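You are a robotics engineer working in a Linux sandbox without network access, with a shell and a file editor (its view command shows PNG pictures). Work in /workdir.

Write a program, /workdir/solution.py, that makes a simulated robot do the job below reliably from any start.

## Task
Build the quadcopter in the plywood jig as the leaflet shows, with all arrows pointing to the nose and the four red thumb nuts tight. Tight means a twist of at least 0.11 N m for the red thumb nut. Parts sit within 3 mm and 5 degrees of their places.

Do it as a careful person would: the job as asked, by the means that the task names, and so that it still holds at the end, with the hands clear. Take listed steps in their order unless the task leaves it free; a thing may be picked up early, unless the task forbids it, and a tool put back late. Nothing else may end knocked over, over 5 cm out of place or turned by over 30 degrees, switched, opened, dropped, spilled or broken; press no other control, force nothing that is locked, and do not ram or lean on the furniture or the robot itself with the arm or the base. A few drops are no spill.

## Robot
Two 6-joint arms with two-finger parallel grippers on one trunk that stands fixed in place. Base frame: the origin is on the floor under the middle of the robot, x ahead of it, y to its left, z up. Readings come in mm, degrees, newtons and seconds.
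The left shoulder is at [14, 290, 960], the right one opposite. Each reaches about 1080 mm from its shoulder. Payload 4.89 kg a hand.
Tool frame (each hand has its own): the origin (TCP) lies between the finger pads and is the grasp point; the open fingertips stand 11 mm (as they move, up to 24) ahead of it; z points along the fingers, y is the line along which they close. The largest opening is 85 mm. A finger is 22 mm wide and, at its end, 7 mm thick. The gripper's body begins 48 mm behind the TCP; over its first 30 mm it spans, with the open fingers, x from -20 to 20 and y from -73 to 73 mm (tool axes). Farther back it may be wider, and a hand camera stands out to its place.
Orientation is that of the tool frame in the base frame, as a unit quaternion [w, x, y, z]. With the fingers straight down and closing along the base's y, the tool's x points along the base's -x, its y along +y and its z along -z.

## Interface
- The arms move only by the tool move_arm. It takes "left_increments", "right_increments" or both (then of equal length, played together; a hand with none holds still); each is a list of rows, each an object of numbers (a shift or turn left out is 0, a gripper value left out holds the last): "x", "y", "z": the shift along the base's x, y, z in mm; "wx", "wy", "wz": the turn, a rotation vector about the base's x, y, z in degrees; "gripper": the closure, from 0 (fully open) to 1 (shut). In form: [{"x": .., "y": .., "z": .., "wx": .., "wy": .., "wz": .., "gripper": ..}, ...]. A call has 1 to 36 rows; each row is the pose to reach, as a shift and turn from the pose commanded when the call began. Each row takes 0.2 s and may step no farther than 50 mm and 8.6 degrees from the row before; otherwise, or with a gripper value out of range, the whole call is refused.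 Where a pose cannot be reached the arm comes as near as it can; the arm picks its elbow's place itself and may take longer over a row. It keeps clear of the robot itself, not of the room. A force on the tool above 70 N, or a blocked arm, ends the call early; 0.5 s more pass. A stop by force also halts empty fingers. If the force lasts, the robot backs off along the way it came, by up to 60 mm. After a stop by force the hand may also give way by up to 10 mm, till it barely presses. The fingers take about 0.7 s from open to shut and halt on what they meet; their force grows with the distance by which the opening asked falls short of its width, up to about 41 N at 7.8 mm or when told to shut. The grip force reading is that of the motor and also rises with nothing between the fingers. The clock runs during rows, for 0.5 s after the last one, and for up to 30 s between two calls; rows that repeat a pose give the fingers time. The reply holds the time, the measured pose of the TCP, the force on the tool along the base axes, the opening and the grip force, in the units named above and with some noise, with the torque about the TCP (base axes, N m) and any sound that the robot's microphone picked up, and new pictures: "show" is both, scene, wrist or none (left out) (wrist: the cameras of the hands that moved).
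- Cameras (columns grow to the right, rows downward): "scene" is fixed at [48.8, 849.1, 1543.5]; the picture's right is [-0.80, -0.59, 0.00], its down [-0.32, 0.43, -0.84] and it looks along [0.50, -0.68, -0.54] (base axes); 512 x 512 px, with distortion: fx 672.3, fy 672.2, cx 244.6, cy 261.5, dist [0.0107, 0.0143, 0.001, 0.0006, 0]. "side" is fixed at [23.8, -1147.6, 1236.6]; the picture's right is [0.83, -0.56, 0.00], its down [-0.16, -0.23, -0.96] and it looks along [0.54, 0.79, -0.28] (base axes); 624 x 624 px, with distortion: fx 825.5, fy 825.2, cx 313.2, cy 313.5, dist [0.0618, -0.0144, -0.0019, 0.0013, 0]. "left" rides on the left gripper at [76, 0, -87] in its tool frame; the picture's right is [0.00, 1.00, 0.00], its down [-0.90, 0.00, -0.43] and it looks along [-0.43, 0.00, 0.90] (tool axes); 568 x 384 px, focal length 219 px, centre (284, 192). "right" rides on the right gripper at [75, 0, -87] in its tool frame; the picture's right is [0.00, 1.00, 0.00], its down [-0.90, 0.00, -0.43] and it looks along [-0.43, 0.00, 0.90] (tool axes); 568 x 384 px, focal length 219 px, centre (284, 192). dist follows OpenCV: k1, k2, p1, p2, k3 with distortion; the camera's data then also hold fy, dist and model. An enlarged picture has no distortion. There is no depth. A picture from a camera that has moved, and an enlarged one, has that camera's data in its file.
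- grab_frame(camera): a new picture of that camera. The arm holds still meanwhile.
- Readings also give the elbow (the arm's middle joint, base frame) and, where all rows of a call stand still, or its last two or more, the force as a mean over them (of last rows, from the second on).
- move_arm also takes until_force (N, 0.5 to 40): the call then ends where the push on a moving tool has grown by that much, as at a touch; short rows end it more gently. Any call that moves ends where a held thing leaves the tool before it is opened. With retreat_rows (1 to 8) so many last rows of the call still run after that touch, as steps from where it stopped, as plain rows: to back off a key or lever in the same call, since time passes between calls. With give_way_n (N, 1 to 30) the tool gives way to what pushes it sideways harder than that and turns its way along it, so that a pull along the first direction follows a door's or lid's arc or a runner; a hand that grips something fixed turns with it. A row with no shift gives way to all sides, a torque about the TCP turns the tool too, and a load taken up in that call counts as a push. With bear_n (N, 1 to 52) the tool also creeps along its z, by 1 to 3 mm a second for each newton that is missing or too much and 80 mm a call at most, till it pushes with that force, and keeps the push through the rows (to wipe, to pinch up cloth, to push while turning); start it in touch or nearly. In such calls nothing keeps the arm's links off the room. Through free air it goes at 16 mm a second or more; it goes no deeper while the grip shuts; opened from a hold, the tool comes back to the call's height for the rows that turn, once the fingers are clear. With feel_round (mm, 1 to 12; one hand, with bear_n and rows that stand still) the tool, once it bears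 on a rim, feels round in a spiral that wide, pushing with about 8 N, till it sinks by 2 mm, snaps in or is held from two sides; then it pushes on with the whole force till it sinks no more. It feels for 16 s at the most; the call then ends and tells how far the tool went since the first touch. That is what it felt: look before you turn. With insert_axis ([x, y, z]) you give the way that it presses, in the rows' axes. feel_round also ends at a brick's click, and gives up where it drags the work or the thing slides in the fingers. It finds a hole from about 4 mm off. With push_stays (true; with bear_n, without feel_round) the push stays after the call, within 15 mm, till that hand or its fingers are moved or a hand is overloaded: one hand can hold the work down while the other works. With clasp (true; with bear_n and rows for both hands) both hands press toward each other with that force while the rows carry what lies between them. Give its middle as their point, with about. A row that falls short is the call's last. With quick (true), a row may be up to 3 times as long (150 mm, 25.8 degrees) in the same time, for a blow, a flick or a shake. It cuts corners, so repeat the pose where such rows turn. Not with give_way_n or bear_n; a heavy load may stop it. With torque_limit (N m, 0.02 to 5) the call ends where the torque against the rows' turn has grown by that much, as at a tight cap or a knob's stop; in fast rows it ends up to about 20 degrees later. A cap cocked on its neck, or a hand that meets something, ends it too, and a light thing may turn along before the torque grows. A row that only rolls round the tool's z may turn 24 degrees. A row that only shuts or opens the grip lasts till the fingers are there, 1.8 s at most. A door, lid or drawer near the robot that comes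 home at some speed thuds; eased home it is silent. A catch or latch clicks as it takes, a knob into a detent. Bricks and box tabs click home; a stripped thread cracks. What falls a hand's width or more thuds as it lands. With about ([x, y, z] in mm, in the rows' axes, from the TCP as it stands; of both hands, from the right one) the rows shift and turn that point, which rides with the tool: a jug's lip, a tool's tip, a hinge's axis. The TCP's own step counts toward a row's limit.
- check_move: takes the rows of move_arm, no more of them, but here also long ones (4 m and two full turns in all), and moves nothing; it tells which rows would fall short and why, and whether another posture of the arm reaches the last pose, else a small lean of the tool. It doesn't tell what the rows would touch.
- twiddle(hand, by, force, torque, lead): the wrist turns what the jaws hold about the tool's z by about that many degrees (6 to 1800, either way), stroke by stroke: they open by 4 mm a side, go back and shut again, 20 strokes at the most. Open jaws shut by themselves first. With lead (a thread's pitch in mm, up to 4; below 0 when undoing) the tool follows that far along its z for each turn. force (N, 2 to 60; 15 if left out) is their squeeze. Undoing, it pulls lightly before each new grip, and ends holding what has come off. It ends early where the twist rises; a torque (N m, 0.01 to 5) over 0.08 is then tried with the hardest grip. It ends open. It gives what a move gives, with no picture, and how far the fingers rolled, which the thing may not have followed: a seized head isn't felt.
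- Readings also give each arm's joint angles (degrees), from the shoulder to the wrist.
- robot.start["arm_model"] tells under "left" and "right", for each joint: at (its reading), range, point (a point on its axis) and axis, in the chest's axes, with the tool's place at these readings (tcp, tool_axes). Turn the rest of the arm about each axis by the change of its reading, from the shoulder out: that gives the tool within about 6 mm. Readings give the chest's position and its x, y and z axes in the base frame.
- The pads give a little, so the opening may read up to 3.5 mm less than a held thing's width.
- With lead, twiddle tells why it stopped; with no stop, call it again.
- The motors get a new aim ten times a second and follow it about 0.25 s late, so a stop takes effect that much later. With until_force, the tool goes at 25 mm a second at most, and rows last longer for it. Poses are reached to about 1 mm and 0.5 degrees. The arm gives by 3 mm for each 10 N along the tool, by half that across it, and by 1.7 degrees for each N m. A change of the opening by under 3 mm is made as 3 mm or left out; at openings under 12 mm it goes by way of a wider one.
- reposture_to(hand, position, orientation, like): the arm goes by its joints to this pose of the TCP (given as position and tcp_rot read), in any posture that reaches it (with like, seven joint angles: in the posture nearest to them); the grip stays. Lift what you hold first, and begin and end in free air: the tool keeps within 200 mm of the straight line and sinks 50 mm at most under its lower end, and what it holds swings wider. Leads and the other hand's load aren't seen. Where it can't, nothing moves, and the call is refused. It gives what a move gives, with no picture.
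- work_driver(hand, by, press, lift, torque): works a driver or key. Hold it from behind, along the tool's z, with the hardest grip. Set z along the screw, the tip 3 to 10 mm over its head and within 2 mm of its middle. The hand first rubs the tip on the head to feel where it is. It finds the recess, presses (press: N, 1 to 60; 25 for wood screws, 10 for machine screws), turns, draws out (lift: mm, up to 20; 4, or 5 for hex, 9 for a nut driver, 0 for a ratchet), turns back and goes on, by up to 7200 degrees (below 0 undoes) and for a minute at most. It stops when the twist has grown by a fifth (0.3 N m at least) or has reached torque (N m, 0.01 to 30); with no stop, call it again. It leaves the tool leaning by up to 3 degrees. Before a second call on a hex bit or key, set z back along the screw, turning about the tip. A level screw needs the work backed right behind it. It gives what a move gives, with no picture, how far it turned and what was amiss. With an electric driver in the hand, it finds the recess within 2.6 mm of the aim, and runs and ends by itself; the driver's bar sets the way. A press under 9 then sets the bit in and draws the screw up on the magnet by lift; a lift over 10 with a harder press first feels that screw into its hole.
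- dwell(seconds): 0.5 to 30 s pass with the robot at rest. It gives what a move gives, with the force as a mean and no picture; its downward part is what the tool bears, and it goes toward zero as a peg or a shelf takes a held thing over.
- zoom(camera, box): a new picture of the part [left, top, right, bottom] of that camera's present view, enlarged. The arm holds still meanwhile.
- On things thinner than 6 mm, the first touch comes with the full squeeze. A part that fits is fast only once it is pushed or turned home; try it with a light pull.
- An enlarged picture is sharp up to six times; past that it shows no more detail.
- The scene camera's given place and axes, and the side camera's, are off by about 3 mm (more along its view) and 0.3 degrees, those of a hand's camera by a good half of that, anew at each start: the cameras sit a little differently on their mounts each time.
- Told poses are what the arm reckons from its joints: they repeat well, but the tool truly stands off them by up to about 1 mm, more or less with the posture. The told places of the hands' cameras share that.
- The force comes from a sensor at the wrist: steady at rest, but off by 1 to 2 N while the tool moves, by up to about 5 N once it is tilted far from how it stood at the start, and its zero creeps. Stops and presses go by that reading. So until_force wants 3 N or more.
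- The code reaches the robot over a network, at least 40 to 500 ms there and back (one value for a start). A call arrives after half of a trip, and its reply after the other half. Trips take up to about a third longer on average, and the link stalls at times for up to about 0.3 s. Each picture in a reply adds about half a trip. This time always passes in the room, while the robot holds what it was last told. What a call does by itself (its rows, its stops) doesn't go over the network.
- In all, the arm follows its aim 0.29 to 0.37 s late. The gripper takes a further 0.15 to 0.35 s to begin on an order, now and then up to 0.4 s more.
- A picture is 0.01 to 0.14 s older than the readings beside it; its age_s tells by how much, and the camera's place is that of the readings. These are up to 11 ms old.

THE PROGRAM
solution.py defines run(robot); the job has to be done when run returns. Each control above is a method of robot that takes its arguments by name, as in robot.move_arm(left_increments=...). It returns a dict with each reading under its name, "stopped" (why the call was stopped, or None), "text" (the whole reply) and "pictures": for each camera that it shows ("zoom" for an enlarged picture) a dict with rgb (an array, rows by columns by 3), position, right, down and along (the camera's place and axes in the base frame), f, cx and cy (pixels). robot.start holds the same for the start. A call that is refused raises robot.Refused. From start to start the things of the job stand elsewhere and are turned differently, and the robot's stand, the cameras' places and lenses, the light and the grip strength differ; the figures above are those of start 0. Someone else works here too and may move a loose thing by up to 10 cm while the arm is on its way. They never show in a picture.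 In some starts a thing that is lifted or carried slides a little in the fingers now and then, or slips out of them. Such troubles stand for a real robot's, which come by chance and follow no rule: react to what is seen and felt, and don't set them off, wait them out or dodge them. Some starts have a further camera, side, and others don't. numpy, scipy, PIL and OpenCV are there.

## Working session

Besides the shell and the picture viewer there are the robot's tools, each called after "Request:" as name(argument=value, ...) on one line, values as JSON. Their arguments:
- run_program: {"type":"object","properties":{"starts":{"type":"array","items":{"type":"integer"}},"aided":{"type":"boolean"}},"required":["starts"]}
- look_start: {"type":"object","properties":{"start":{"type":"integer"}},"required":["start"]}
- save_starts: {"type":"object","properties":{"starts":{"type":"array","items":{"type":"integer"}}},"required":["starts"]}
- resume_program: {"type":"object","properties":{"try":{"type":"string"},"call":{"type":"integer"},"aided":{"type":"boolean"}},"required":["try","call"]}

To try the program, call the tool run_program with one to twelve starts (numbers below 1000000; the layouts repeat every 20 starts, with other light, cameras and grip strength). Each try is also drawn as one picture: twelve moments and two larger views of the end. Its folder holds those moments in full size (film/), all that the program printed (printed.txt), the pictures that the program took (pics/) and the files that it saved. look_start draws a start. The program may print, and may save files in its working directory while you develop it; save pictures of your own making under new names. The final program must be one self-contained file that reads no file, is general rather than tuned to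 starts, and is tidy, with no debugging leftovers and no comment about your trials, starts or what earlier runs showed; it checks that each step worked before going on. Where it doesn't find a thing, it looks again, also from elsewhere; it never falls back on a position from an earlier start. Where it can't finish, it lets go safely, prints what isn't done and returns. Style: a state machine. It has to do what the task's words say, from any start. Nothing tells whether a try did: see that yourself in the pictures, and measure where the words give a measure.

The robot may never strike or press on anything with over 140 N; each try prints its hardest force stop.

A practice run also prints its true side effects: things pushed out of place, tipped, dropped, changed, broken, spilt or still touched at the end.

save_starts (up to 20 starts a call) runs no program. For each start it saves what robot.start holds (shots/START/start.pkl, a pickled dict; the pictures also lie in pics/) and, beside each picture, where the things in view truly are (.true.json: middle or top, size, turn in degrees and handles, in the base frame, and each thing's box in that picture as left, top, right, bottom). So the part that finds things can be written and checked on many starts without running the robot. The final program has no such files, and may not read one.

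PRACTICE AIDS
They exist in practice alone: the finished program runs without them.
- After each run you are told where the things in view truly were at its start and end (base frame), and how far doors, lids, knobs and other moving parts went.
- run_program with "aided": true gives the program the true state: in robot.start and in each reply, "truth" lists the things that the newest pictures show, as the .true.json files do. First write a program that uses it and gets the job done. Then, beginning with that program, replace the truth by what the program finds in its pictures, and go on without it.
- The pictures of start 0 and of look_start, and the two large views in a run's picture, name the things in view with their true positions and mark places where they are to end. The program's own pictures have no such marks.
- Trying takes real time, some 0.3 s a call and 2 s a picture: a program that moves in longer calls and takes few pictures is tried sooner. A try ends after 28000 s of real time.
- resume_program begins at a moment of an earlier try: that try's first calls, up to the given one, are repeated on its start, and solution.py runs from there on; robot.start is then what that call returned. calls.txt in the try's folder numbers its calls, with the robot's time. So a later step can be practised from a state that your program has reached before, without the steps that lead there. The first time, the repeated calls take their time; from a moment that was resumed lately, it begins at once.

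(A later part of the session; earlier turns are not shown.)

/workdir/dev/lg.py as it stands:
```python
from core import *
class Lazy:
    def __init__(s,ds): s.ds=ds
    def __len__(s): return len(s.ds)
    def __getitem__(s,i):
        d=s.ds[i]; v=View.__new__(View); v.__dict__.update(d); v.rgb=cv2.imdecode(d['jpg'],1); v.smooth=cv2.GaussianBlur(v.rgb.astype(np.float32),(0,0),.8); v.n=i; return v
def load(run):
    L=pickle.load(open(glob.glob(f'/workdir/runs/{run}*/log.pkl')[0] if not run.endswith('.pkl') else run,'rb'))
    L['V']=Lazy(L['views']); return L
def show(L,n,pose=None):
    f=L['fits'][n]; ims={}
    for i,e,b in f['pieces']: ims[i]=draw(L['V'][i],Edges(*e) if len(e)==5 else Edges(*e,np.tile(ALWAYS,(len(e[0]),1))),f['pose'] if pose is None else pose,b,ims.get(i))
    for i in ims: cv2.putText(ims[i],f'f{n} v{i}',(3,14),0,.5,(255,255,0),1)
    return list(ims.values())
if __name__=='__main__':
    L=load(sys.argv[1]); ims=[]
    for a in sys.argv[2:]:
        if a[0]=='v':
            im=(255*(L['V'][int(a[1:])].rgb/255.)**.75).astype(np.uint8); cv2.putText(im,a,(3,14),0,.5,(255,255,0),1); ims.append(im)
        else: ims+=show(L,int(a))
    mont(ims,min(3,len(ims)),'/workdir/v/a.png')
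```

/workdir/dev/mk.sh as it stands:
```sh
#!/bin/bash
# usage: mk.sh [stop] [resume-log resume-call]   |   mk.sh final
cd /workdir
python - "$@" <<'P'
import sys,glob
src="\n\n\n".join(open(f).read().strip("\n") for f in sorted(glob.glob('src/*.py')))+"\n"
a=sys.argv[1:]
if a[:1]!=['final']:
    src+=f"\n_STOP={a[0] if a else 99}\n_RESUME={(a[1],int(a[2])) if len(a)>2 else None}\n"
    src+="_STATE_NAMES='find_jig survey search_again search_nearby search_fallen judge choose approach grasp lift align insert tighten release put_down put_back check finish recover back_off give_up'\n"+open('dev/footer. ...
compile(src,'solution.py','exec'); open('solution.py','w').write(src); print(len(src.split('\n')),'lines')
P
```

```bash
cd /workdir/dev; export OMP_NUM_THREADS=1; cp -r b b_old; time python reg.py 2>&1 | tail -50
```

```text
0 cpu 16 miss {} min thumb nut:0.70 thumb nut:0.72 spacer:0.76
     OFF thumb nut 0.70 [145.9 157.8] [ 637. -407.  739.]  | false spacer:0.48 spacer:0.48 spacer:0.45
1 cpu 16 miss {} min spacer:0.78 thumb nut:0.80 blue arm:0.83  | false spacer:0.53 spacer:0.48 spacer:0.47
2 cpu 16 miss {} min thumb nut:0.75 spacer:0.77 thumb nut:0.83  | false spacer:0.53 spacer:0.49 spacer:0.43
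3 cpu 16 miss {} min speed controller:0.66 thumb nut:0.67 thumb nut:0.72  | false spacer:0.49 video transmitter:0.48 spacer:0.46
4 cpu 15 miss {} min orange arm:0.66 thumb nut:0.78 thumb nut:0.79  | false spacer:0.56 spacer:0.48 spacer:0.47
5 cpu 15 miss {} min spacer:0.72 thumb nut:0.73 thumb nut:0.77
     OFF camera pod 0.80 [4.  0.1] [ 737. -280.  741.]  | false spacer:0.47 spacer:0.47 spacer:0.45
6 cpu 17 miss {} min thumb nut:0.67 stud plate:0.76 video transmitter:0.82
     OFF thumb nut 0.67 [257.1 134.3] [726. -78. 740.]  | false spacer:0.48 spacer:0.46 spacer:0.44
7 cpu 14 miss {} min thumb nut:0.37 spacer:0.74 thumb nut:0.81
     OFF thumb nut 0.37 [576.6  44. ] [834. 548. 741.]  | false spacer:0.49 spacer:0.46 spacer:0.44
8 cpu 15 miss {'speed controller': 1} min stud plate:0.81 orange arm:0.83 spacer:0.83  | false spacer:0.53 spacer:0.50 spacer:0.49
9 cpu 14 miss {} min flight controller:0.78 thumb nut:0.81 blue arm:0.84  | false spacer:0.49 spacer:0.48 spacer:0.46
10 cpu 15 miss {} min thumb nut:0.69 thumb nut:0.75 video transmitter:0.79  | false spacer:0.44 spacer:0.44 spacer:0.43
11 cpu 14 miss {} min thumb nut:0.66 camera pod:0.74 flight controller:0.80
     OFF camera pod 0.74 [  1.5 179.2] [ 713. -144.  739.]
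     OFF thumb nut 0.66 [ 43.  160.9] [ 691. -213.  739.]  | false spacer:0.51 spacer:0.49 spacer:0.47
12 cpu 15 miss {} min thumb nut:0.75 camera pod:0.82 blue arm:0.82  | false spacer:0.50 spacer:0.45 spacer:0.44
13 cpu 15 miss {} min thumb nut:0.76 flight controller:0.76 thumb nut:0.79
     OFF orange arm 0.87 [4.1 0. ] [833. 421. 753.]  | false spacer:0.54 spacer:0.50 spacer:0.49
14 cpu 16 miss {} min thumb nut:0.71 camera pod:0.81 stud plate:0.83  | false video transmitter:0.55 video transmitter:0.55 spacer:0.45
15 cpu 19 miss {} min thumb nut:0.69 blue arm:0.76 video transmitter:0.80
     OFF thumb nut 0.69 [415.3 151. ] [ 636. -220.  740.]  | false spacer:0.48 spacer:0.47 spacer:0.45
16 cpu 16 miss {} min thumb nut:0.72 camera pod:0.76 thumb nut:0.79  | false spacer:0.50 spacer:0.46 spacer:0.46
17 cpu 15 miss {} min thumb nut:0.64 thumb nut:0.65 spacer:0.67  | false spacer:0.49 spacer:0.45 spacer:0.44
18 cpu 16 miss {} min thumb nut:0.76 thumb nut:0.78 blue arm:0.82  | false video transmitter:0.60 spacer:0.50 spacer:0.47
19 cpu 16 miss {} min video transmitter:0.66 thumb nut:0.69 thumb nut:0.70  | false spacer:0.50 spacer:0.47 spacer:0.46
018_start20 cpu 15 miss {} min thumb nut:0.73 spacer:0.76 blue arm:0.85
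     OFF camera pod 0.98 [4.7 0.2] [ 626. -199.  740.]  | false spacer:0.54 spacer:0.49 spacer:0.48
018_start22 cpu 16 miss {} min video transmitter:0.79 camera pod:0.79 blue arm:0.82  | false spacer:0.45 spacer:0.44 speed controller:0.44
018_start23 cpu 16 miss {} min speed controller:0.66 thumb nut:0.75 thumb nut:0.77  | false spacer:0.47 spacer:0.45 spacer:0.45
018_start24 cpu 16 miss {} min orange arm:0.74 blue arm:0.82 spacer:0.83  | false spacer:0.48 spacer:0.48 spacer:0.41
018_start25 cpu 16 miss {} min thumb nut:0.71 spacer:0.72 video transmitter:0.80  | false spacer:0.51 spacer:0.49 spacer:0.48
018_start28 cpu 16 miss {'speed controller': 1} min orange arm:0.83 blue arm:0.84 stud plate:0.85  | false spacer:0.55 video transmitter:0.51 spacer:0.47
018_start31 cpu 15 miss {} min thumb nut:0.74 thumb nut:0.79 stud plate:0.80  | false spacer:0.52 spacer:0.49 spacer:0.48
real	3m42.822s
user	7m4.981s
sys	0m1.710s
```

```bash
cd /workdir; cp -r src dev/src_022; dev/mk.sh; cat dev/footer.py | head -120
```

```text
2269 lines

# ================= development only =================
import pickle as _pk, sys as _sys, time as _time, traceback as _tb, re as _re, resource as _res
np.set_printoptions(precision=2, suppress=True, linewidth=200)
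_LOG = dict(views=[], fits=[], truth=[], states=[])
_CUR = dict(b=None, t=0, n=0, state='', start=None)
_F = []
def _p(*a):
    if not _F: _F.append(open('debug.txt', 'w'))
    print(f"[{_CUR['n']:3d} {_CUR['t']:4.0f}]", *a, file=_F[0], flush=True)
class _Robot:
    def __init__(s, r): s._r = r; s.start = r.start; s.Refused = r.Refused
    def __getattr__(s, name):
        f = getattr(s._r, name)
        def call(**kw):
            try: rep = f(**kw)
            except s.Refused as e: _p('REFUSED', name, str(e)[:300]); raise
            _CUR['n'] += 1; _CUR['t'] = rep.get('t', _CUR['t']); _CUR['rep'] = rep
            if 'truth' in rep: _LOG['truth'].append((_CUR['n'], rep['truth']))
            h = _CUR['b'].hand.side; opts = {k: v for k, v in kw.items() if 'increments' not in k}
            txt = rep['text']
            if name == 'twiddle' or (name == 'move_arm' and (opts or rep['stopped'])) or name == 'dwell':
                _p('   ', name, opts, 'pos', rep[h + '_position'], 'F', rep[h + '_force'], 'T', rep[h + '_ft_torque'], 'w', rep[h + '_width'], '|', (rep['stopped'] or '')[:(18 if 'as was asked' in (rep['stopped'] or '') else 300)], len(kw.get(h + '_increments', [])))
            lines = [l for l in txt.split('\n') if not l.startswith(('t:', 'left_', 'right_', 'chest', 'left joints', 'right joints')) and l != rep['stopped']]
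            if name != 'zoom' and lines: _p('      text', ' / '.join(lines)[:400])
            if name == 'twiddle' and 'fingers rolled' not in rep:
                _p('NOKEY', list(rep)); rep['fingers rolled'] = float(_re.search(r'rolled: (-?[\d.]+)', txt).group(1))
            return rep
        return call
_view = Hand.view
def _hview(self, box):
    v = _view(self, box); v.n = len(_LOG['views'])
    _LOG['views'].append(dict(jpg=cv2.imencode('.png', v.rgb)[1], camera=v.camera, tool=v.tool, focal=v.focal, centre=v.centre, fingers=v.fingers, call=_CUR['n'], state=_CUR['state'], side=self.side))
    return v
Hand.view = _hview
def _note(who, pieces, start, f, spread=None, kw={}, extra=''):
    d = difference(f.pose, start)
    _p(f"    fit#{len(_LOG['fits'])} {who} v{sorted({getattr(v, 'n', -1) for v, _, _ in pieces})} sup {f.support:.2f} n {f.count} d", d, 'at', place(f.pose), extra)
    _LOG['fits'].append(dict(who=who, pieces=[(getattr(v, 'n', -1), tuple(e), b) for v, e, b in pieces], start=start, pose=f.pose, spread=spread, kw=kw, kind=getattr(_CUR['b'].part, 'kind', None)))
_fit = fit_pieces
def fit_pieces(pieces, pose, spread, reaches, *a, **k):
    f = _fit(pieces, pose, spread, reaches, *a, **k)
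    fr = _sys._getframe(1); names = []
    while fr and len(names) < 5: names.append(fr.f_code.co_name); fr = fr.f_back
    who = next(n for n in names if n not in ('fit_edges', '<genexpr>', '<listcomp>'))
    if who in ('approach', 'measure_work', 'find_jig'): _note(who, pieces, pose, f, spread, k)
    return f
_track = track_held
def track_held(model, view, held):
    f, mv = _track(model, view, held); p = shift(*apply(inverse(held), [0, 0, 15]))
    _note('measure_held', [(view, model.edges, ())], view.tool @ held, f._replace(pose=view.tool @ f.pose), extra=f'MOVED {difference(f.pose @ p, held @ p)[[0, 2, 4]]}' if mv else '')
    return f, mv
_guides = measure_on_guides
def measure_on_guides(model, view, seated, rise, bodies):
    f = _guides(model, view, seated, rise, bodies); _note('check', [(view, model.edges, bodies)], seated, f); return f
_refine = refine
def refine(kind, pose, colours):
    m = _refine(kind, pose, colours)
    if _CUR['state'] == 'approach': _note('refine', [(colours[0].view, MODELS[kind].edges, ())], pose, Fit(m.pose, m.score, 0))
    return m
_stock = Bench.take_stock
def _st(self, sightings, views):
    _stock(self, sightings, views)
    _p('    stock: missing', dict(self.missing()), 'weak', [(p.kind, round(p.score, 2), self.local(p.middle).round().tolist()) for p in self.loose if p.score < .62], 'v', [v.n for v in views])
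Bench.take_stock = _st
_NAMES = {'orange arm': 'orange motor arm', 'blue arm': 'blue motor arm', 'spacer': 'frame spacer', 'thumb nut': 'red thumb nut'}
_CENTRE={'stud plate':(0,0,24.5),'orange arm':(90.8,0,14.6),'blue arm':(90.8,0,14.6),'speed controller':(-5.3,0,5.3),'flight controller':(0,0,4.5),'video transmitter':(-17.5,0,15.6),'camera pod':(5.5,0,12.3),'spacer':(0,0,15),'battery deck':(0,0,2.5),'thumb nut':(0,0,6)}
def _vs(p):
    c = apply(p.pose, _CENTRE[p.kind]); T = [t for t in _CUR['rep'].get('truth', []) if t['name'] == _NAMES.get(p.kind, p.kind)]
    s = f"{p.score:.2f} at {_CUR['b'].bench.local(c).round()} lean {lean(p.pose):.0f}"
    if T:
        t = min(T, key=lambda t: norm(np.array(t['centre']) - c)); s += f" err {(c - t['centre']).round(1)} true tilt {t['tilt']}"
    return s
_strays = Bench.strays
def _str(self, kind, views, point, radius, most):
    t = _time.process_time(); r = _strays(self, kind, views, point, radius, most)
    _p('    strays', kind, 'v', [v.n for v in views], f'{_time.process_time() - t:.0f}s', ' | '.join(map(_vs, r[:3])))
    _LOG.setdefault('strays', []).append(dict(call=_CUR['n'], kind=kind, views=[v.n for v in views], point=point, radius=radius, found=[(p.score, p.pose) for p in r], state=_state(_CUR['b'])))
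    return r
Bench.strays = _str
_identify = Bench.identify
def _idf(self, stray, views):
    r = _identify(self, stray, views); _p('    identify', r and _vs(r)); return r
Bench.identify = _idf
_attitude_score = attitude_score
def attitude_score(kind, evidence, pose):
    r = _attitude_score(kind, evidence, pose)
    if _CUR['state'] == 'approach': _p('    attitude', round(r, 2), 'v', evidence[0].view.n)
    return r
def _state(self):
    b = self.bench
    return dict(call=_CUR['n'], jig=b.jig, plate=b.plate, leaflet=b.leaflet, trays=b.trays, loose=[(p.kind, p.pose, p.score) for p in b.loose], fallen=[p.fallen for p in b.loose],
                 fitted=[SEATS.index(s) for s in b.fitted], mounts={h: v.mount for h, v in self.hands.items()}, side=self.hand.side, parked=set(self.parked))
_shut = Hand.shut_on
def _so(self, *a):
    r = _shut(self, *a); _p('    shut', self.opening, 'for', a[0]); return r
Hand.shut_on = _so
_short = Builder.short
def _sh(self):
    if _CUR.get('short') != _CUR['n']: _p('    SHORT', self.part.kind, difference(self.hand.pose @ self.held, self.goal()), 'rise', round(self.seat.rise, 1))
    _CUR['short'] = _CUR['n']; return _short(self)
Builder.short = _sh
def _wrap(name):
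    f = getattr(Builder, name)
    def g(self, *a):
        _CUR['state'] = name
        if name == 'choose':
            b = self.bench
            _LOG['states'].append(_state(self))
            if len(b.fitted) >= _STOP: return self.finish
        elif name == 'approach':
            q = self.plan; _p('==', self.part.kind, 'to', place(self.seat.pose) if self.seat else f'spot {self.bench.local(place(q.goal)).round()}', q.side, 'tilt', q.grasp.tilt, 'open', q.grasp.opening, f'cost {q.cost:.1f} score {self.part.score:.2f}', self.bench.local(self.part.middle).round(), *([q.grasp.grip, f'lean {lean(q.start):.0f}>{lean(q.goal):.0f} tool {180 - lean(q.start @ q.grasp.pose):.0f}>{180 - lean(q.goal @ q.grasp.pose):.0f}'] if self.part.fallen else []))
        else: _p(name, *a)
        if name == 'approach': _LOG.setdefault('plans', []).append(dict(call=_CUR['n'], kind=self.part.kind, start=q.start, goal=q.goal, grasp=q.grasp.pose, opening=q.grasp.opening, side=q.side))
        r = f(self, *a)
        if name == 'grasp': _p('    width', self.hand.opening)
        return r
    g.__name__ = name
    setattr(Builder, name, g)
def run(robot):
```

Request:
run_program(starts=[40,41,45,48,49,53,54,56,58,59], aided=true)

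```text
start 40: the program ran to its end; ended at 1330 s after 391 calls; force stops 0; side effects: none; picture: runs/022_start40/film.png
truly, at the start (base frame, mm): stud plate middle [845.0, -192.0, 774.0], turned -151.0 degrees; orange motor arm middle [700.0, 227.0, 771.0], turned -88.0 degrees; orange motor arm middle [667.0, 59.0, 767.0], turned 172.0 degrees; blue motor arm middle [633.0, 241.0, 761.0], turned -104.0 degrees; blue motor arm middle [894.0, 227.0, 771.0], turned -92.0 degrees; battery deck middle [875.0, -373.0, 756.0], turned -88.0 degrees; speed controller middle [691.0, -236.0, 745.0], turned -89.0 degrees; flight controller middle [721.0, -306.0, 744.0], turned 162.0 degrees; camera pod middle [624.0, -204.0, 752.0], turned -12.0 degrees; video transmitter middle [644.0, -318.0, 756.0], turned -90.0 degrees; frame spacer middle [718.0, -410.0, 755.0], turned 69.0 degrees; frame spacer middle [645.0, -369.0, 755.0], turned -53.0 degrees; frame spacer middle [759.0, -406.0, 755.0], turned -166.0 degrees; frame spacer middle [603.0, -368.0, 755.0], turned -63.0 degrees; red thumb nut middle [611.0, -57.0, 746.0], turned -90.0 degrees; red thumb nut middle [623.0, -261.0, 746.0], turned -68.0 degrees
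truly, at the end (base frame, mm): stud plate middle [785.0, -20.0, 784.0], turned -90.0 degrees; orange motor arm middle [722.0, -85.0, 778.0], turned -134.0 degrees; orange motor arm middle [721.0, 44.0, 778.0], turned 135.0 degrees; blue motor arm middle [850.0, -84.0, 778.0], turned -44.0 degrees; blue motor arm middle [849.0, 44.0, 778.0], turned 45.0 degrees; battery deck middle [785.0, -20.0, 801.0], turned -90.0 degrees; speed controller middle [790.0, -20.0, 774.0], turned -90.0 degrees; flight controller middle [785.0, -20.0, 784.0], turned -90.0 degrees; camera pod middle [717.0, -21.0, 775.0], turned -89.0 degrees; video transmitter middle [864.0, -20.0, 779.0], turned -90.0 degrees; frame spacer middle [753.0, 12.0, 784.0], turned 40.0 degrees; frame spacer middle [817.0, 12.0, 784.0], turned 10.0 degrees; frame spacer middle [817.0, -52.0, 784.0], turned 157.0 degrees; frame spacer middle [753.0, -52.0, 784.0], turned -20.0 degrees; red thumb nut middle [753.0, 12.0, 807.0], turned -73.0 degrees; red thumb nut middle [817.0, 12.0, 807.0], turned -26.0 degrees
The quadcopter is built and its four thumb nuts are tight.

start 41: the program ran to its end; ended at 1487 s after 426 calls; force stops 0; side effects: none; picture: runs/022_start41/film.png
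truly, at the start (base frame, mm): stud plate middle [854.0, -52.0, 777.0], turned 162.0 degrees; orange motor arm middle [652.0, 361.0, 767.0], turned -99.0 degrees; orange motor arm middle [792.0, 370.0, 771.0], turned -91.0 degrees; blue motor arm middle [743.0, 380.0, 771.0], turned -92.0 degrees; blue motor arm middle [873.0, 374.0, 771.0], turned -95.0 degrees; battery deck middle [863.0, -203.0, 756.0], turned -90.0 degrees; speed controller middle [691.0, -54.0, 745.0], turned -123.0 degrees; flight controller middle [726.0, -138.0, 745.0], turned -90.0 degrees; camera pod middle [617.0, -165.0, 752.0], turned -90.0 degrees; video transmitter middle [829.0, -290.0, 756.0], turned -97.0 degrees; frame spacer middle [616.0, 211.0, 755.0], turned -14.0 degrees; frame spacer middle [614.0, 103.0, 755.0], turned 128.0 degrees; frame spacer middle [725.0, -263.0, 755.0], turned -166.0 degrees; frame spacer middle [644.0, 67.0, 755.0], turned 115.0 degrees; red thumb nut middle [605.0, -16.0, 746.0], turned -101.0 degrees; red thumb nut middle [606.0, -117.0, 746.0], turned -172.0 degrees
truly, at the end (base frame, mm): stud plate middle [785.0, 130.0, 784.0], turned -90.0 degrees; orange motor arm middle [720.0, 194.0, 778.0], turned 135.0 degrees; orange motor arm middle [721.0, 66.0, 778.0], turned -135.0 degrees; blue motor arm middle [849.0, 66.0, 778.0], turned -45.0 degrees; blue motor arm middle [848.0, 194.0, 778.0], turned 45.0 degrees; battery deck middle [785.0, 130.0, 801.0], turned -90.0 degrees; speed controller middle [790.0, 130.0, 774.0], turned -90.0 degrees; flight controller middle [785.0, 130.0, 784.0], turned -90.0 degrees; camera pod middle [716.0, 129.0, 775.0], turned -90.0 degrees; video transmitter middle [863.0, 131.0, 779.0], turned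 -89.0 degrees; frame spacer middle [753.0, 98.0, 784.0], turned 46.0 degrees; frame spacer middle [753.0, 162.0, 784.0], turned 98.0 degrees; frame spacer middle [816.0, 162.0, 784.0], turned -67.0 degrees; frame spacer middle [817.0, 98.0, 784.0], turned 85.0 degrees; red thumb nut middle [817.0, 98.0, 807.0], turned -141.0 degrees; red thumb nut middle [817.0, 162.0, 807.0], turned 161.0 degrees
The quadcopter is built and its four thumb nuts are tight.

start 45: the program ran to its end; ended at 1385 s after 399 calls; force stops 0; side effects: none; picture: runs/022_start45/film.png
truly, at the start (base frame, mm): stud plate middle [857.0, -122.0, 775.0], turned 15.0 degrees; orange motor arm middle [648.0, 156.0, 766.0], turned -102.0 degrees; orange motor arm middle [807.0, 303.0, 771.0], turned -93.0 degrees; blue motor arm middle [743.0, 306.0, 771.0], turned -91.0 degrees; blue motor arm middle [873.0, 300.0, 771.0], turned -94.0 degrees; battery deck middle [863.0, -303.0, 756.0], turned -90.0 degrees; speed controller middle [741.0, -146.0, 745.0], turned -93.0 degrees; flight controller middle [661.0, -146.0, 744.0], turned 100.0 degrees; camera pod middle [736.0, -273.0, 752.0], turned 173.0 degrees; video transmitter middle [785.0, -385.0, 756.0], turned -85.0 degrees; frame spacer middle [698.0, -315.0, 755.0], turned 141.0 degrees; frame spacer middle [612.0, -105.0, 755.0], turned -80.0 degrees; frame spacer middle [641.0, -351.0, 755.0], turned 98.0 degrees; frame spacer middle [971.0, -265.0, 755.0], turned 114.0 degrees; red thumb nut middle [689.0, -252.0, 746.0], turned -34.0 degrees; red thumb nut middle [636.0, -53.0, 746.0], turned -123.0 degrees
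truly, at the end (base frame, mm): stud plate middle [785.0, 30.0, 784.0], turned -90.0 degrees; orange motor arm middle [721.0, 95.0, 778.0], turned 135.0 degrees; orange motor arm middle [720.0, -34.0, 778.0], turned -135.0 degrees; blue motor arm middle [849.0, 94.0, 778.0], turned 45.0 degrees; blue motor arm middle [848.0, -34.0, 778.0], turned -45.0 degrees; battery deck middle [785.0, 30.0, 801.0], turned -90.0 degrees; speed controller middle [790.0, 30.0, 774.0], turned -91.0 degrees; flight controller middle [785.0, 30.0, 784.0], turned -91.0 degrees; camera pod middle [716.0, 30.0, 775.0], turned -90.0 degrees; video transmitter middle [864.0, 30.0, 779.0], turned -90.0 degrees; frame spacer middle [753.0, -2.0, 784.0], turned -173.0 degrees; frame spacer middle [817.0, -2.0, 784.0], turned -141.0 degrees; frame spacer middle [753.0, 62.0, 784.0], turned 53.0 degrees; frame spacer middle [817.0, 62.0, 784.0], turned 146.0 degrees; red thumb nut middle [753.0, -2.0, 807.0], turned -21.0 degrees; red thumb nut middle [817.0, 62.0, 807.0], turned 100.0 degrees
The quadcopter is built and its four thumb nuts are tight.

start 48: the program ran to its end; ended at 1321 s after 403 calls; force stops 0; side effects: none; picture: runs/022_start48/film.png
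truly, at the start (base frame, mm): stud plate middle [741.0, -215.0, 776.0], turned -79.0 degrees; orange motor arm middle [632.0, 244.0, 761.0], turned -91.0 degrees; orange motor arm middle [829.0, 227.0, 771.0], turned -91.0 degrees; blue motor arm middle [765.0, 227.0, 771.0], turned -89.0 degrees; blue motor arm middle [894.0, 227.0, 771.0], turned -92.0 degrees; battery deck middle [863.0, -353.0, 756.0], turned -90.0 degrees; speed controller middle [755.0, -214.0, 745.0], turned -99.0 degrees; flight controller middle [681.0, -330.0, 745.0], turned 87.0 degrees; camera pod middle [675.0, -422.0, 752.0], turned -90.0 degrees; video transmitter middle [761.0, -438.0, 756.0], turned -90.0 degrees; frame spacer middle [618.0, -234.0, 755.0], turned -29.0 degrees; frame spacer middle [631.0, -144.0, 755.0], turned -24.0 degrees; frame spacer middle [755.0, -350.0, 755.0], turned -92.0 degrees; frame spacer middle [907.0, -436.0, 755.0], turned -9.0 degrees; red thumb nut middle [731.0, -392.0, 746.0], turned -155.0 degrees; red thumb nut middle [637.0, -100.0, 746.0], turned 59.0 degrees
truly, at the end (base frame, mm): stud plate middle [785.0, -20.0, 784.0], turned -90.0 degrees; orange motor arm middle [721.0, 44.0, 778.0], turned 135.0 degrees; orange motor arm middle [720.0, -84.0, 778.0], turned -135.0 degrees; blue motor arm middle [849.0, 44.0, 778.0], turned 45.0 degrees; blue motor arm middle [849.0, -84.0, 778.0], turned -45.0 degrees; battery deck middle [784.0, -20.0, 801.0], turned -90.0 degrees; speed controller middle [790.0, -20.0, 774.0], turned -91.0 degrees; flight controller middle [785.0, -20.0, 784.0], turned -91.0 degrees; camera pod middle [716.0, -20.0, 775.0], turned -90.0 degrees; video transmitter middle [864.0, -20.0, 779.0], turned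 -90.0 degrees; frame spacer middle [752.0, -51.0, 784.0], turned 21.0 degrees; frame spacer middle [817.0, -52.0, 784.0], turned -67.0 degrees; frame spacer middle [817.0, 12.0, 784.0], turned -48.0 degrees; frame spacer middle [753.0, 13.0, 784.0], turned -39.0 degrees; red thumb nut middle [817.0, 12.0, 807.0], turned -109.0 degrees; red thumb nut middle [817.0, -52.0, 807.0], turned 102.0 degrees
The quadcopter is built and its four thumb nuts are tight.

start 49: the program ran to its end; ended at 1450 s after 426 calls; force stops 0; side effects: none; picture: runs/022_start49/film.png
truly, at the start (base frame, mm): stud plate middle [800.0, -92.0, 778.0], turned -152.0 degrees; orange motor arm middle [633.0, 335.0, 761.0], turned -75.0 degrees; orange motor arm middle [844.0, 301.0, 767.0], turned -90.0 degrees; blue motor arm middle [755.0, 352.0, 771.0], turned 83.0 degrees; blue motor arm middle [894.0, 327.0, 771.0], turned -92.0 degrees; battery deck middle [863.0, -253.0, 756.0], turned -90.0 degrees; speed controller middle [674.0, -95.0, 745.0], turned -112.0 degrees; flight controller middle [1026.0, -116.0, 745.0], turned 141.0 degrees; camera pod middle [681.0, -188.0, 752.0], turned 151.0 degrees; video transmitter middle [649.0, -328.0, 756.0], turned -141.0 degrees; frame spacer middle [697.0, -240.0, 755.0], turned -31.0 degrees; frame spacer middle [618.0, -33.0, 755.0], turned -143.0 degrees; frame spacer middle [1043.0, -189.0, 755.0], turned -57.0 degrees; frame spacer middle [636.0, -191.0, 755.0], turned 167.0 degrees; red thumb nut middle [633.0, 177.0, 746.0], turned -89.0 degrees; red thumb nut middle [618.0, 94.0, 746.0], turned -86.0 degrees
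truly, at the end (base frame, mm): stud plate middle [785.0, 80.0, 784.0], turned -90.0 degrees; orange motor arm middle [720.0, 17.0, 778.0], turned -135.0 degrees; orange motor arm middle [721.0, 145.0, 778.0], turned 134.0 degrees; blue motor arm middle [849.0, 16.0, 778.0], turned -45.0 degrees; blue motor arm middle [850.0, 144.0, 778.0], turned 45.0 degrees; battery deck middle [785.0, 80.0, 801.0], turned -91.0 degrees; speed controller middle [791.0, 80.0, 774.0], turned -90.0 degrees; flight controller middle [786.0, 80.0, 784.0], turned -90.0 degrees; camera pod middle [717.0, 80.0, 775.0], turned -90.0 degrees; video transmitter middle [864.0, 80.0, 779.0], turned -91.0 degrees; frame spacer middle [753.0, 112.0, 784.0], turned -68.0 degrees; frame spacer middle [817.0, 48.0, 784.0], turned -142.0 degrees; frame spacer middle [817.0, 112.0, 784.0], turned -35.0 degrees; frame spacer middle [753.0, 49.0, 784.0], turned -158.0 degrees; red thumb nut middle [753.0, 48.0, 807.0], turned -60.0 degrees; red thumb nut middle [817.0, 48.0, 807.0], turned -72.0 degrees
The quadcopter is built and its four thumb nuts are tight.

start 53: the program ran to its end; ended at 448 s after 197 calls; force stops 0; side effects: none; picture: runs/022_start53/film.png
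truly, at the start (base frame, mm): stud plate middle [851.0, 143.0, 776.0], turned 89.0 degrees; orange motor arm middle [648.0, 269.0, 766.0], turned 103.0 degrees; orange motor arm middle [829.0, 327.0, 771.0], turned -91.0 degrees; blue motor arm middle [742.0, 363.0, 771.0], turned -65.0 degrees; blue motor arm middle [896.0, 281.0, 769.0], turned 87.0 degrees; battery deck middle [863.0, -253.0, 756.0], turned -90.0 degrees; speed controller middle [723.0, -139.0, 745.0], turned -45.0 degrees; flight controller middle [1000.0, -135.0, 744.0], turned 174.0 degrees; camera pod middle [752.0, -360.0, 752.0], turned 44.0 degrees; video transmitter middle [723.0, -290.0, 756.0], turned -100.0 degrees; frame spacer middle [843.0, -66.0, 755.0], turned -48.0 degrees; frame spacer middle [618.0, 90.0, 755.0], turned 178.0 degrees; frame spacer middle [630.0, -178.0, 755.0], turned 150.0 degrees; frame spacer middle [627.0, -336.0, 755.0], turned 110.0 degrees; red thumb nut middle [648.0, -73.0, 746.0], turned -20.0 degrees; red thumb nut middle [698.0, -355.0, 746.0], turned -11.0 degrees
truly, at the end (base frame, mm): stud plate middle [785.0, 80.0, 784.0], turned -90.0 degrees; orange motor arm middle [722.0, 144.0, 778.0], turned 135.0 degrees; orange motor arm middle [722.0, 16.0, 778.0], turned -135.0 degrees; blue motor arm middle [850.0, 15.0, 778.0], turned -45.0 degrees; blue motor arm middle [850.0, 144.0, 778.0], turned 45.0 degrees; battery deck middle [863.0, -253.0, 756.0], turned -90.0 degrees; speed controller middle [791.0, 80.0, 775.0], turned -90.0 degrees; flight controller middle [1000.0, -135.0, 744.0], turned 174.0 degrees; camera pod middle [752.0, -360.0, 752.0], turned 44.0 degrees; video transmitter middle [723.0, -290.0, 756.0], turned -100.0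 degrees; frame spacer middle [843.0, -66.0, 755.0], turned -48.0 degrees; frame spacer middle [618.0, 90.0, 755.0], turned 178.0 degrees; frame spacer middle [630.0, -178.0, 755.0], turned 150.0 degrees; frame spacer middle [627.0, -336.0, 755.0], turned 110.0 degrees; red thumb nut middle [648.0, -73.0, 746.0], turned -20.0 degrees; red thumb nut middle [698.0, -355.0, 746.0], turned -11.0 degrees
Stopped because the flight controller cannot be taken.  Not fitted: 1 x flight controller, 1 x video transmitter, 1 x camera pod, 4 x spacer, 1 x battery deck, 4 x thumb nut

start 54: the program ran to its end; ended at 1417 s after 391 calls; force stops 0; side effects: none; picture: runs/022_start54/film.png
truly, at the start (base frame, mm): stud plate middle [824.0, -131.0, 778.0], turned -92.0 degrees; orange motor arm middle [633.0, 365.0, 761.0], turned -94.0 degrees; orange motor arm middle [829.0, 327.0, 771.0], turned -91.0 degrees; blue motor arm middle [765.0, 327.0, 771.0], turned -89.0 degrees; blue motor arm middle [894.0, 327.0, 771.0], turned -92.0 degrees; battery deck middle [894.0, -250.0, 756.0], turned -91.0 degrees; speed controller middle [735.0, -98.0, 745.0], turned -107.0 degrees; flight controller middle [635.0, -183.0, 745.0], turned -29.0 degrees; camera pod middle [748.0, -330.0, 752.0], turned -164.0 degrees; video transmitter middle [758.0, -271.0, 756.0], turned -81.0 degrees; frame spacer middle [639.0, -118.0, 755.0], turned -152.0 degrees; frame spacer middle [673.0, -82.0, 755.0], turned 114.0 degrees; frame spacer middle [614.0, -246.0, 755.0], turned -2.0 degrees; frame spacer middle [639.0, -333.0, 755.0], turned 1.0 degrees; red thumb nut middle [620.0, -81.0, 746.0], turned -171.0 degrees; red thumb nut middle [636.0, 116.0, 746.0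], turned 99.0 degrees
truly, at the end (base frame, mm): stud plate middle [785.0, 80.0, 784.0], turned -90.0 degrees; orange motor arm middle [722.0, 145.0, 778.0], turned 134.0 degrees; orange motor arm middle [721.0, 16.0, 778.0], turned -135.0 degrees; blue motor arm middle [848.0, 15.0, 778.0], turned -46.0 degrees; blue motor arm middle [850.0, 143.0, 778.0], turned 44.0 degrees; battery deck middle [784.0, 80.0, 801.0], turned -90.0 degrees; speed controller middle [790.0, 80.0, 774.0], turned -90.0 degrees; flight controller middle [785.0, 80.0, 784.0], turned -90.0 degrees; camera pod middle [717.0, 80.0, 775.0], turned -90.0 degrees; video transmitter middle [864.0, 79.0, 779.0], turned -90.0 degrees; frame spacer middle [817.0, 48.0, 784.0], turned -168.0 degrees; frame spacer middle [753.0, 112.0, 784.0], turned 23.0 degrees; frame spacer middle [752.0, 48.0, 784.0], turned 42.0 degrees; frame spacer middle [817.0, 112.0, 784.0], turned 110.0 degrees; red thumb nut middle [817.0, 48.0, 807.0], turned -114.0 degrees; red thumb nut middle [817.0, 112.0, 807.0], turned 64.0 degrees
The quadcopter is built and its four thumb nuts are tight.

start 56: the program ran to its end; ended at 1628 s after 492 calls; force stops 0; side effects: none; picture: runs/022_start56/film.png
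truly, at the start (base frame, mm): stud plate middle [804.0, -163.0, 778.0], turned -144.0 degrees; orange motor arm middle [692.0, 291.0, 771.0], turned -84.0 degrees; orange motor arm middle [821.0, 300.0, 771.0], turned -87.0 degrees; blue motor arm middle [757.0, 296.0, 771.0], turned -85.0 degrees; blue motor arm middle [887.0, 304.0, 771.0], turned -88.0 degrees; battery deck middle [863.0, -303.0, 756.0], turned -90.0 degrees; speed controller middle [721.0, -204.0, 745.0], turned -70.0 degrees; flight controller middle [619.0, -32.0, 744.0], turned 123.0 degrees; camera pod middle [662.0, -307.0, 752.0], turned -154.0 degrees; video transmitter middle [781.0, -390.0, 756.0], turned 93.0 degrees; frame spacer middle [706.0, -334.0, 755.0], turned 1.0 degrees; frame spacer middle [966.0, -280.0, 755.0], turned 135.0 degrees; frame spacer middle [629.0, 93.0, 755.0], turned 174.0 degrees; frame spacer middle [617.0, 50.0, 755.0], turned -38.0 degrees; red thumb nut middle [609.0, 136.0, 746.0], turned -118.0 degrees; red thumb nut middle [645.0, -156.0, 746.0], turned 141.0 degrees
truly, at the end (base frame, mm): stud plate middle [785.0, 30.0, 784.0], turned -90.0 degrees; orange motor arm middle [720.0, -34.0, 778.0], turned -135.0 degrees; orange motor arm middle [720.0, 94.0, 778.0], turned 135.0 degrees; blue motor arm middle [849.0, 94.0, 778.0], turned 45.0 degrees; blue motor arm middle [848.0, -34.0, 778.0], turned -45.0 degrees; battery deck middle [784.0, 30.0, 801.0], turned -90.0 degrees; speed controller middle [790.0, 30.0, 774.0], turned -90.0 degrees; flight controller middle [785.0, 30.0, 784.0], turned -90.0 degrees; camera pod middle [716.0, 31.0, 775.0], turned -90.0 degrees; video transmitter middle [864.0, 30.0, 779.0], turned -90.0 degrees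; frame spacer middle [752.0, -2.0, 784.0], turned 47.0 degrees; frame spacer middle [816.0, 62.0, 784.0], turned 155.0 degrees; frame spacer middle [816.0, -2.0, 784.0], turned 99.0 degrees; frame spacer middle [753.0, 62.0, 784.0], turned -116.0 degrees; red thumb nut middle [753.0, 62.0, 807.0], turned -117.0 degrees; red thumb nut middle [752.0, -2.0, 807.0], turned 141.0 degrees
The quadcopter is built and its four thumb nuts are tight.

start 58: the program ran to its end; ended at 1387 s after 389 calls; force stops 0; side effects: none; picture: runs/022_start58/film.png
truly, at the start (base frame, mm): stud plate middle [752.0, -19.0, 776.0], turned -177.0 degrees; orange motor arm middle [646.0, 280.0, 762.0], turned -71.0 degrees; orange motor arm middle [813.0, 332.0, 771.0], turned -88.0 degrees; blue motor arm middle [748.0, 329.0, 771.0], turned -86.0 degrees; blue motor arm middle [878.0, 335.0, 771.0], turned -89.0 degrees; battery deck middle [874.0, -292.0, 756.0], turned -88.0 degrees; speed controller middle [658.0, -148.0, 745.0], turned -141.0 degrees; flight controller middle [617.0, 126.0, 745.0], turned -154.0 degrees; camera pod middle [741.0, -229.0, 752.0], turned 2.0 degrees; video transmitter middle [743.0, -293.0, 756.0], turned -80.0 degrees; frame spacer middle [730.0, -163.0, 755.0], turned -68.0 degrees; frame spacer middle [631.0, -233.0, 755.0], turned 150.0 degrees; frame spacer middle [663.0, -222.0, 755.0], turned -57.0 degrees; frame spacer middle [648.0, -1.0, 755.0], turned 87.0 degrees; red thumb nut middle [887.0, -84.0, 746.0], turned -60.0 degrees; red thumb nut middle [649.0, -87.0, 746.0], turned 85.0 degrees
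truly, at the end (base frame, mm): stud plate middle [785.0, 80.0, 784.0], turned -90.0 degrees; orange motor arm middle [720.0, 144.0, 778.0], turned 136.0 degrees; orange motor arm middle [721.0, 15.0, 778.0], turned -135.0 degrees; blue motor arm middle [848.0, 144.0, 778.0], turned 46.0 degrees; blue motor arm middle [849.0, 16.0, 778.0], turned -45.0 degrees; battery deck middle [785.0, 80.0, 801.0], turned -90.0 degrees; speed controller middle [790.0, 80.0, 774.0], turned -90.0 degrees; flight controller middle [785.0, 80.0, 784.0], turned -90.0 degrees; camera pod middle [716.0, 79.0, 775.0], turned -90.0 degrees; video transmitter middle [863.0, 81.0, 779.0], turned -89.0 degrees; frame spacer middle [817.0, 48.0, 784.0], turned -127.0 degrees; frame spacer middle [752.0, 112.0, 784.0], turned 111.0 degrees; frame spacer middle [753.0, 47.0, 784.0], turned -14.0 degrees; frame spacer middle [816.0, 112.0, 784.0], turned 179.0 degrees; red thumb nut middle [753.0, 48.0, 807.0], turned -60.0 degrees; red thumb nut middle [817.0, 112.0, 807.0], turned 109.0 degrees
The quadcopter is built and its four thumb nuts are tight.

start 59: the program ran to its end; ended at 1424 s after 426 calls; force stops 0; side effects: none; picture: runs/022_start59/film.png
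truly, at the start (base frame, mm): stud plate middle [841.0, 12.0, 776.0], turned -108.0 degrees; orange motor arm middle [666.0, 276.0, 761.0], turned -87.0 degrees; orange motor arm middle [879.0, 327.0, 771.0], turned -91.0 degrees; blue motor arm middle [781.0, 400.0, 771.0], turned -43.0 degrees; blue motor arm middle [944.0, 327.0, 771.0], turned -92.0 degrees; battery deck middle [922.0, -263.0, 756.0], turned -87.0 degrees; speed controller middle [743.0, -100.0, 745.0], turned -70.0 degrees; flight controller middle [751.0, -178.0, 745.0], turned -70.0 degrees; camera pod middle [662.0, -25.0, 752.0], turned -136.0 degrees; video transmitter middle [727.0, -292.0, 756.0], turned -128.0 degrees; frame spacer middle [681.0, -108.0, 755.0], turned 112.0 degrees; frame spacer middle [667.0, 124.0, 755.0], turned 30.0 degrees; frame spacer middle [845.0, -343.0, 755.0], turned -117.0 degrees; frame spacer middle [803.0, -229.0, 755.0], turned -153.0 degrees; red thumb nut middle [1036.0, -101.0, 746.0], turned 0.0 degrees; red thumb nut middle [799.0, -275.0, 746.0], turned -117.0 degrees
truly, at the end (base frame, mm): stud plate middle [835.0, 80.0, 784.0], turned -90.0 degrees; orange motor arm middle [771.0, 16.0, 778.0], turned -135.0 degrees; orange motor arm middle [771.0, 144.0, 778.0], turned 135.0 degrees; blue motor arm middle [900.0, 143.0, 778.0], turned 44.0 degrees; blue motor arm middle [900.0, 16.0, 778.0], turned -45.0 degrees; battery deck middle [836.0, 80.0, 801.0], turned -90.0 degrees; speed controller middle [840.0, 80.0, 774.0], turned -90.0 degrees; flight controller middle [835.0, 80.0, 784.0], turned -90.0 degrees; camera pod middle [767.0, 80.0, 775.0], turned -90.0 degrees; video transmitter middle [914.0, 79.0, 779.0], turned -90.0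 degrees; frame spacer middle [804.0, 112.0, 784.0], turned 95.0 degrees; frame spacer middle [804.0, 48.0, 784.0], turned 115.0 degrees; frame spacer middle [867.0, 48.0, 784.0], turned -126.0 degrees; frame spacer middle [868.0, 112.0, 784.0], turned -113.0 degrees; red thumb nut middle [867.0, 112.0, 807.0], turned 41.0 degrees; red thumb nut middle [803.0, 48.0, 807.0], turned -88.0 degrees
The quadcopter is built and its four thumb nuts are tight.
```

```bash
cd /workdir/dev; python epi.py 022 2>&1 | cut -c1-400 | head -60; grep -n "stock\|== \|search\|give_up" ../runs/022_start53/debug.txt | cut -c1-260 | tail -50
```

```text
--- 022_start40
 143-166 flight controller: take*2
   END fitted 18 real 1860 cpu 77 MB 203
--- 022_start41
 69-86 orange arm: take SLIP id.82/5
 196-229 video transmitter: relay take
   END fitted 18 real 2054 cpu 87 MB 270
--- 022_start45
 335-372 thumb nut: take*2 nearby take
   END fitted 18 real 1951 cpu 81 MB 208
--- 022_start48
 105-132 blue arm: take again
 344-378 thumb nut: take*2 nearby take
   END fitted 18 real 1899 cpu 83 MB 219
--- 022_start49
 124-163 speed controller: relay take nearby take
 163-197 flight controller: relay take
   END fitted 18 real 1942 cpu 86 MB 213
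--- 022_start53
 124-197 speed controller: take again*3 id.95/0 again*2 give_up
   END fitted 6 real 376 cpu 62 MB 281
--- 022_start54
   END fitted 18 real 1940 cpu 80 MB 205
--- 022_start56
 161-184 camera pod: take*2
 367-385 thumb nut: take SLIP id.87/91
 385-492 thumb nut: pinch91>0 id.76/177 pinch177>90 id.79/93 pinch93>90 id.81/93 pinch93>0 id.96/0 take
   END fitted 18 real 2127 cpu 143 MB 255
--- 022_start58
   END fitted 18 real 1950 cpu 81 MB 211
--- 022_start59
 340-382 thumb nut: relay take
 382-426 thumb nut: relay take
   END fitted 18 real 1953 cpu 83 MB 214
5:[ 30   40]     stock: missing {} weak [] v []
6:[ 30   40] == stud plate to [0. 0. 0.] left tilt 0 open 82 cost 1.2 score 0.95 [-66. -63.  24.]
29:[ 50  107] == orange arm to [0.  0.  2.5] left tilt 0 open 28.2 cost 0.7 score 0.92 [ -44. -247.   20.]
52:[ 68  147] == orange arm to [0.  0.  2.5] left tilt 0 open 28.2 cost 1.0 score 0.96 [ 138. -189.   16.]
75:[ 87  196] == blue arm to [0.  0.  2.5] left tilt 0 open 28.2 cost 1.5 score 0.90 [  45. -283.   20.]
98:[106  242] == blue arm to [0.  0.  2.5] left tilt 0 open 28.2 cost 1.2 score 0.89 [-111. -201.   19.]
121:[124  285] == speed controller to [0.  0.  8.5] left tilt -10 open 56 cost 9.8 score 0.93 [ 62. 219.  -7.]
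144:[142  322] search_again
145:[145  328]     stock: missing {} weak [('flight controller', 0.5, [-217.0, 214.0, -8.0])] v [64, 65]
146:[148  332]     stock: missing {} weak [('flight controller', 0.5, [-217.0, 214.0, -8.0])] v [66, 67]
147:[151  338]     stock: missing {} weak [('flight controller', 0.5, [-217.0, 214.0, -8.0])] v [68, 69]
148:[154  343]     stock: missing {} weak [('flight controller', 0.5, [-217.0, 214.0, -8.0])] v [70, 71]
149:[158  353]     stock: missing {} weak [('flight controller', 0.5, [-217.0, 214.0, -8.0])] v [72, 73]
150:[161  358]     stock: missing {} weak [('flight controller', 0.5, [-217.0, 214.0, -8.0])] v [74, 75]
151:[164  363]     stock: missing {} weak [] v [76, 77]
152:[164  363] search_again
153:[167  370]     stock: missing {} weak [('flight controller', 0.5, [-217.0, 214.0, -8.0])] v [78, 79]
154:[170  374]     stock: missing {} weak [('flight controller', 0.5, [-217.0, 214.0, -8.0])] v [80, 81]
155:[173  380]     stock: missing {} weak [] v [82, 83]
156:[173  380] search_again
157:[173  380] search_fallen
162:[187  422] search_again
163:[190  431]     stock: missing {} weak [('flight controller', 0.5, [-216.0, 214.0, -8.0])] v [91, 92]
164:[193  435]     stock: missing {} weak [('flight controller', 0.5, [-216.0, 214.0, -8.0])] v [93, 94]
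165:[196  439]     stock: missing {} weak [] v [95, 96]
166:[196  439] search_again
167:[196  439] give_up the flight controller cannot be taken
```

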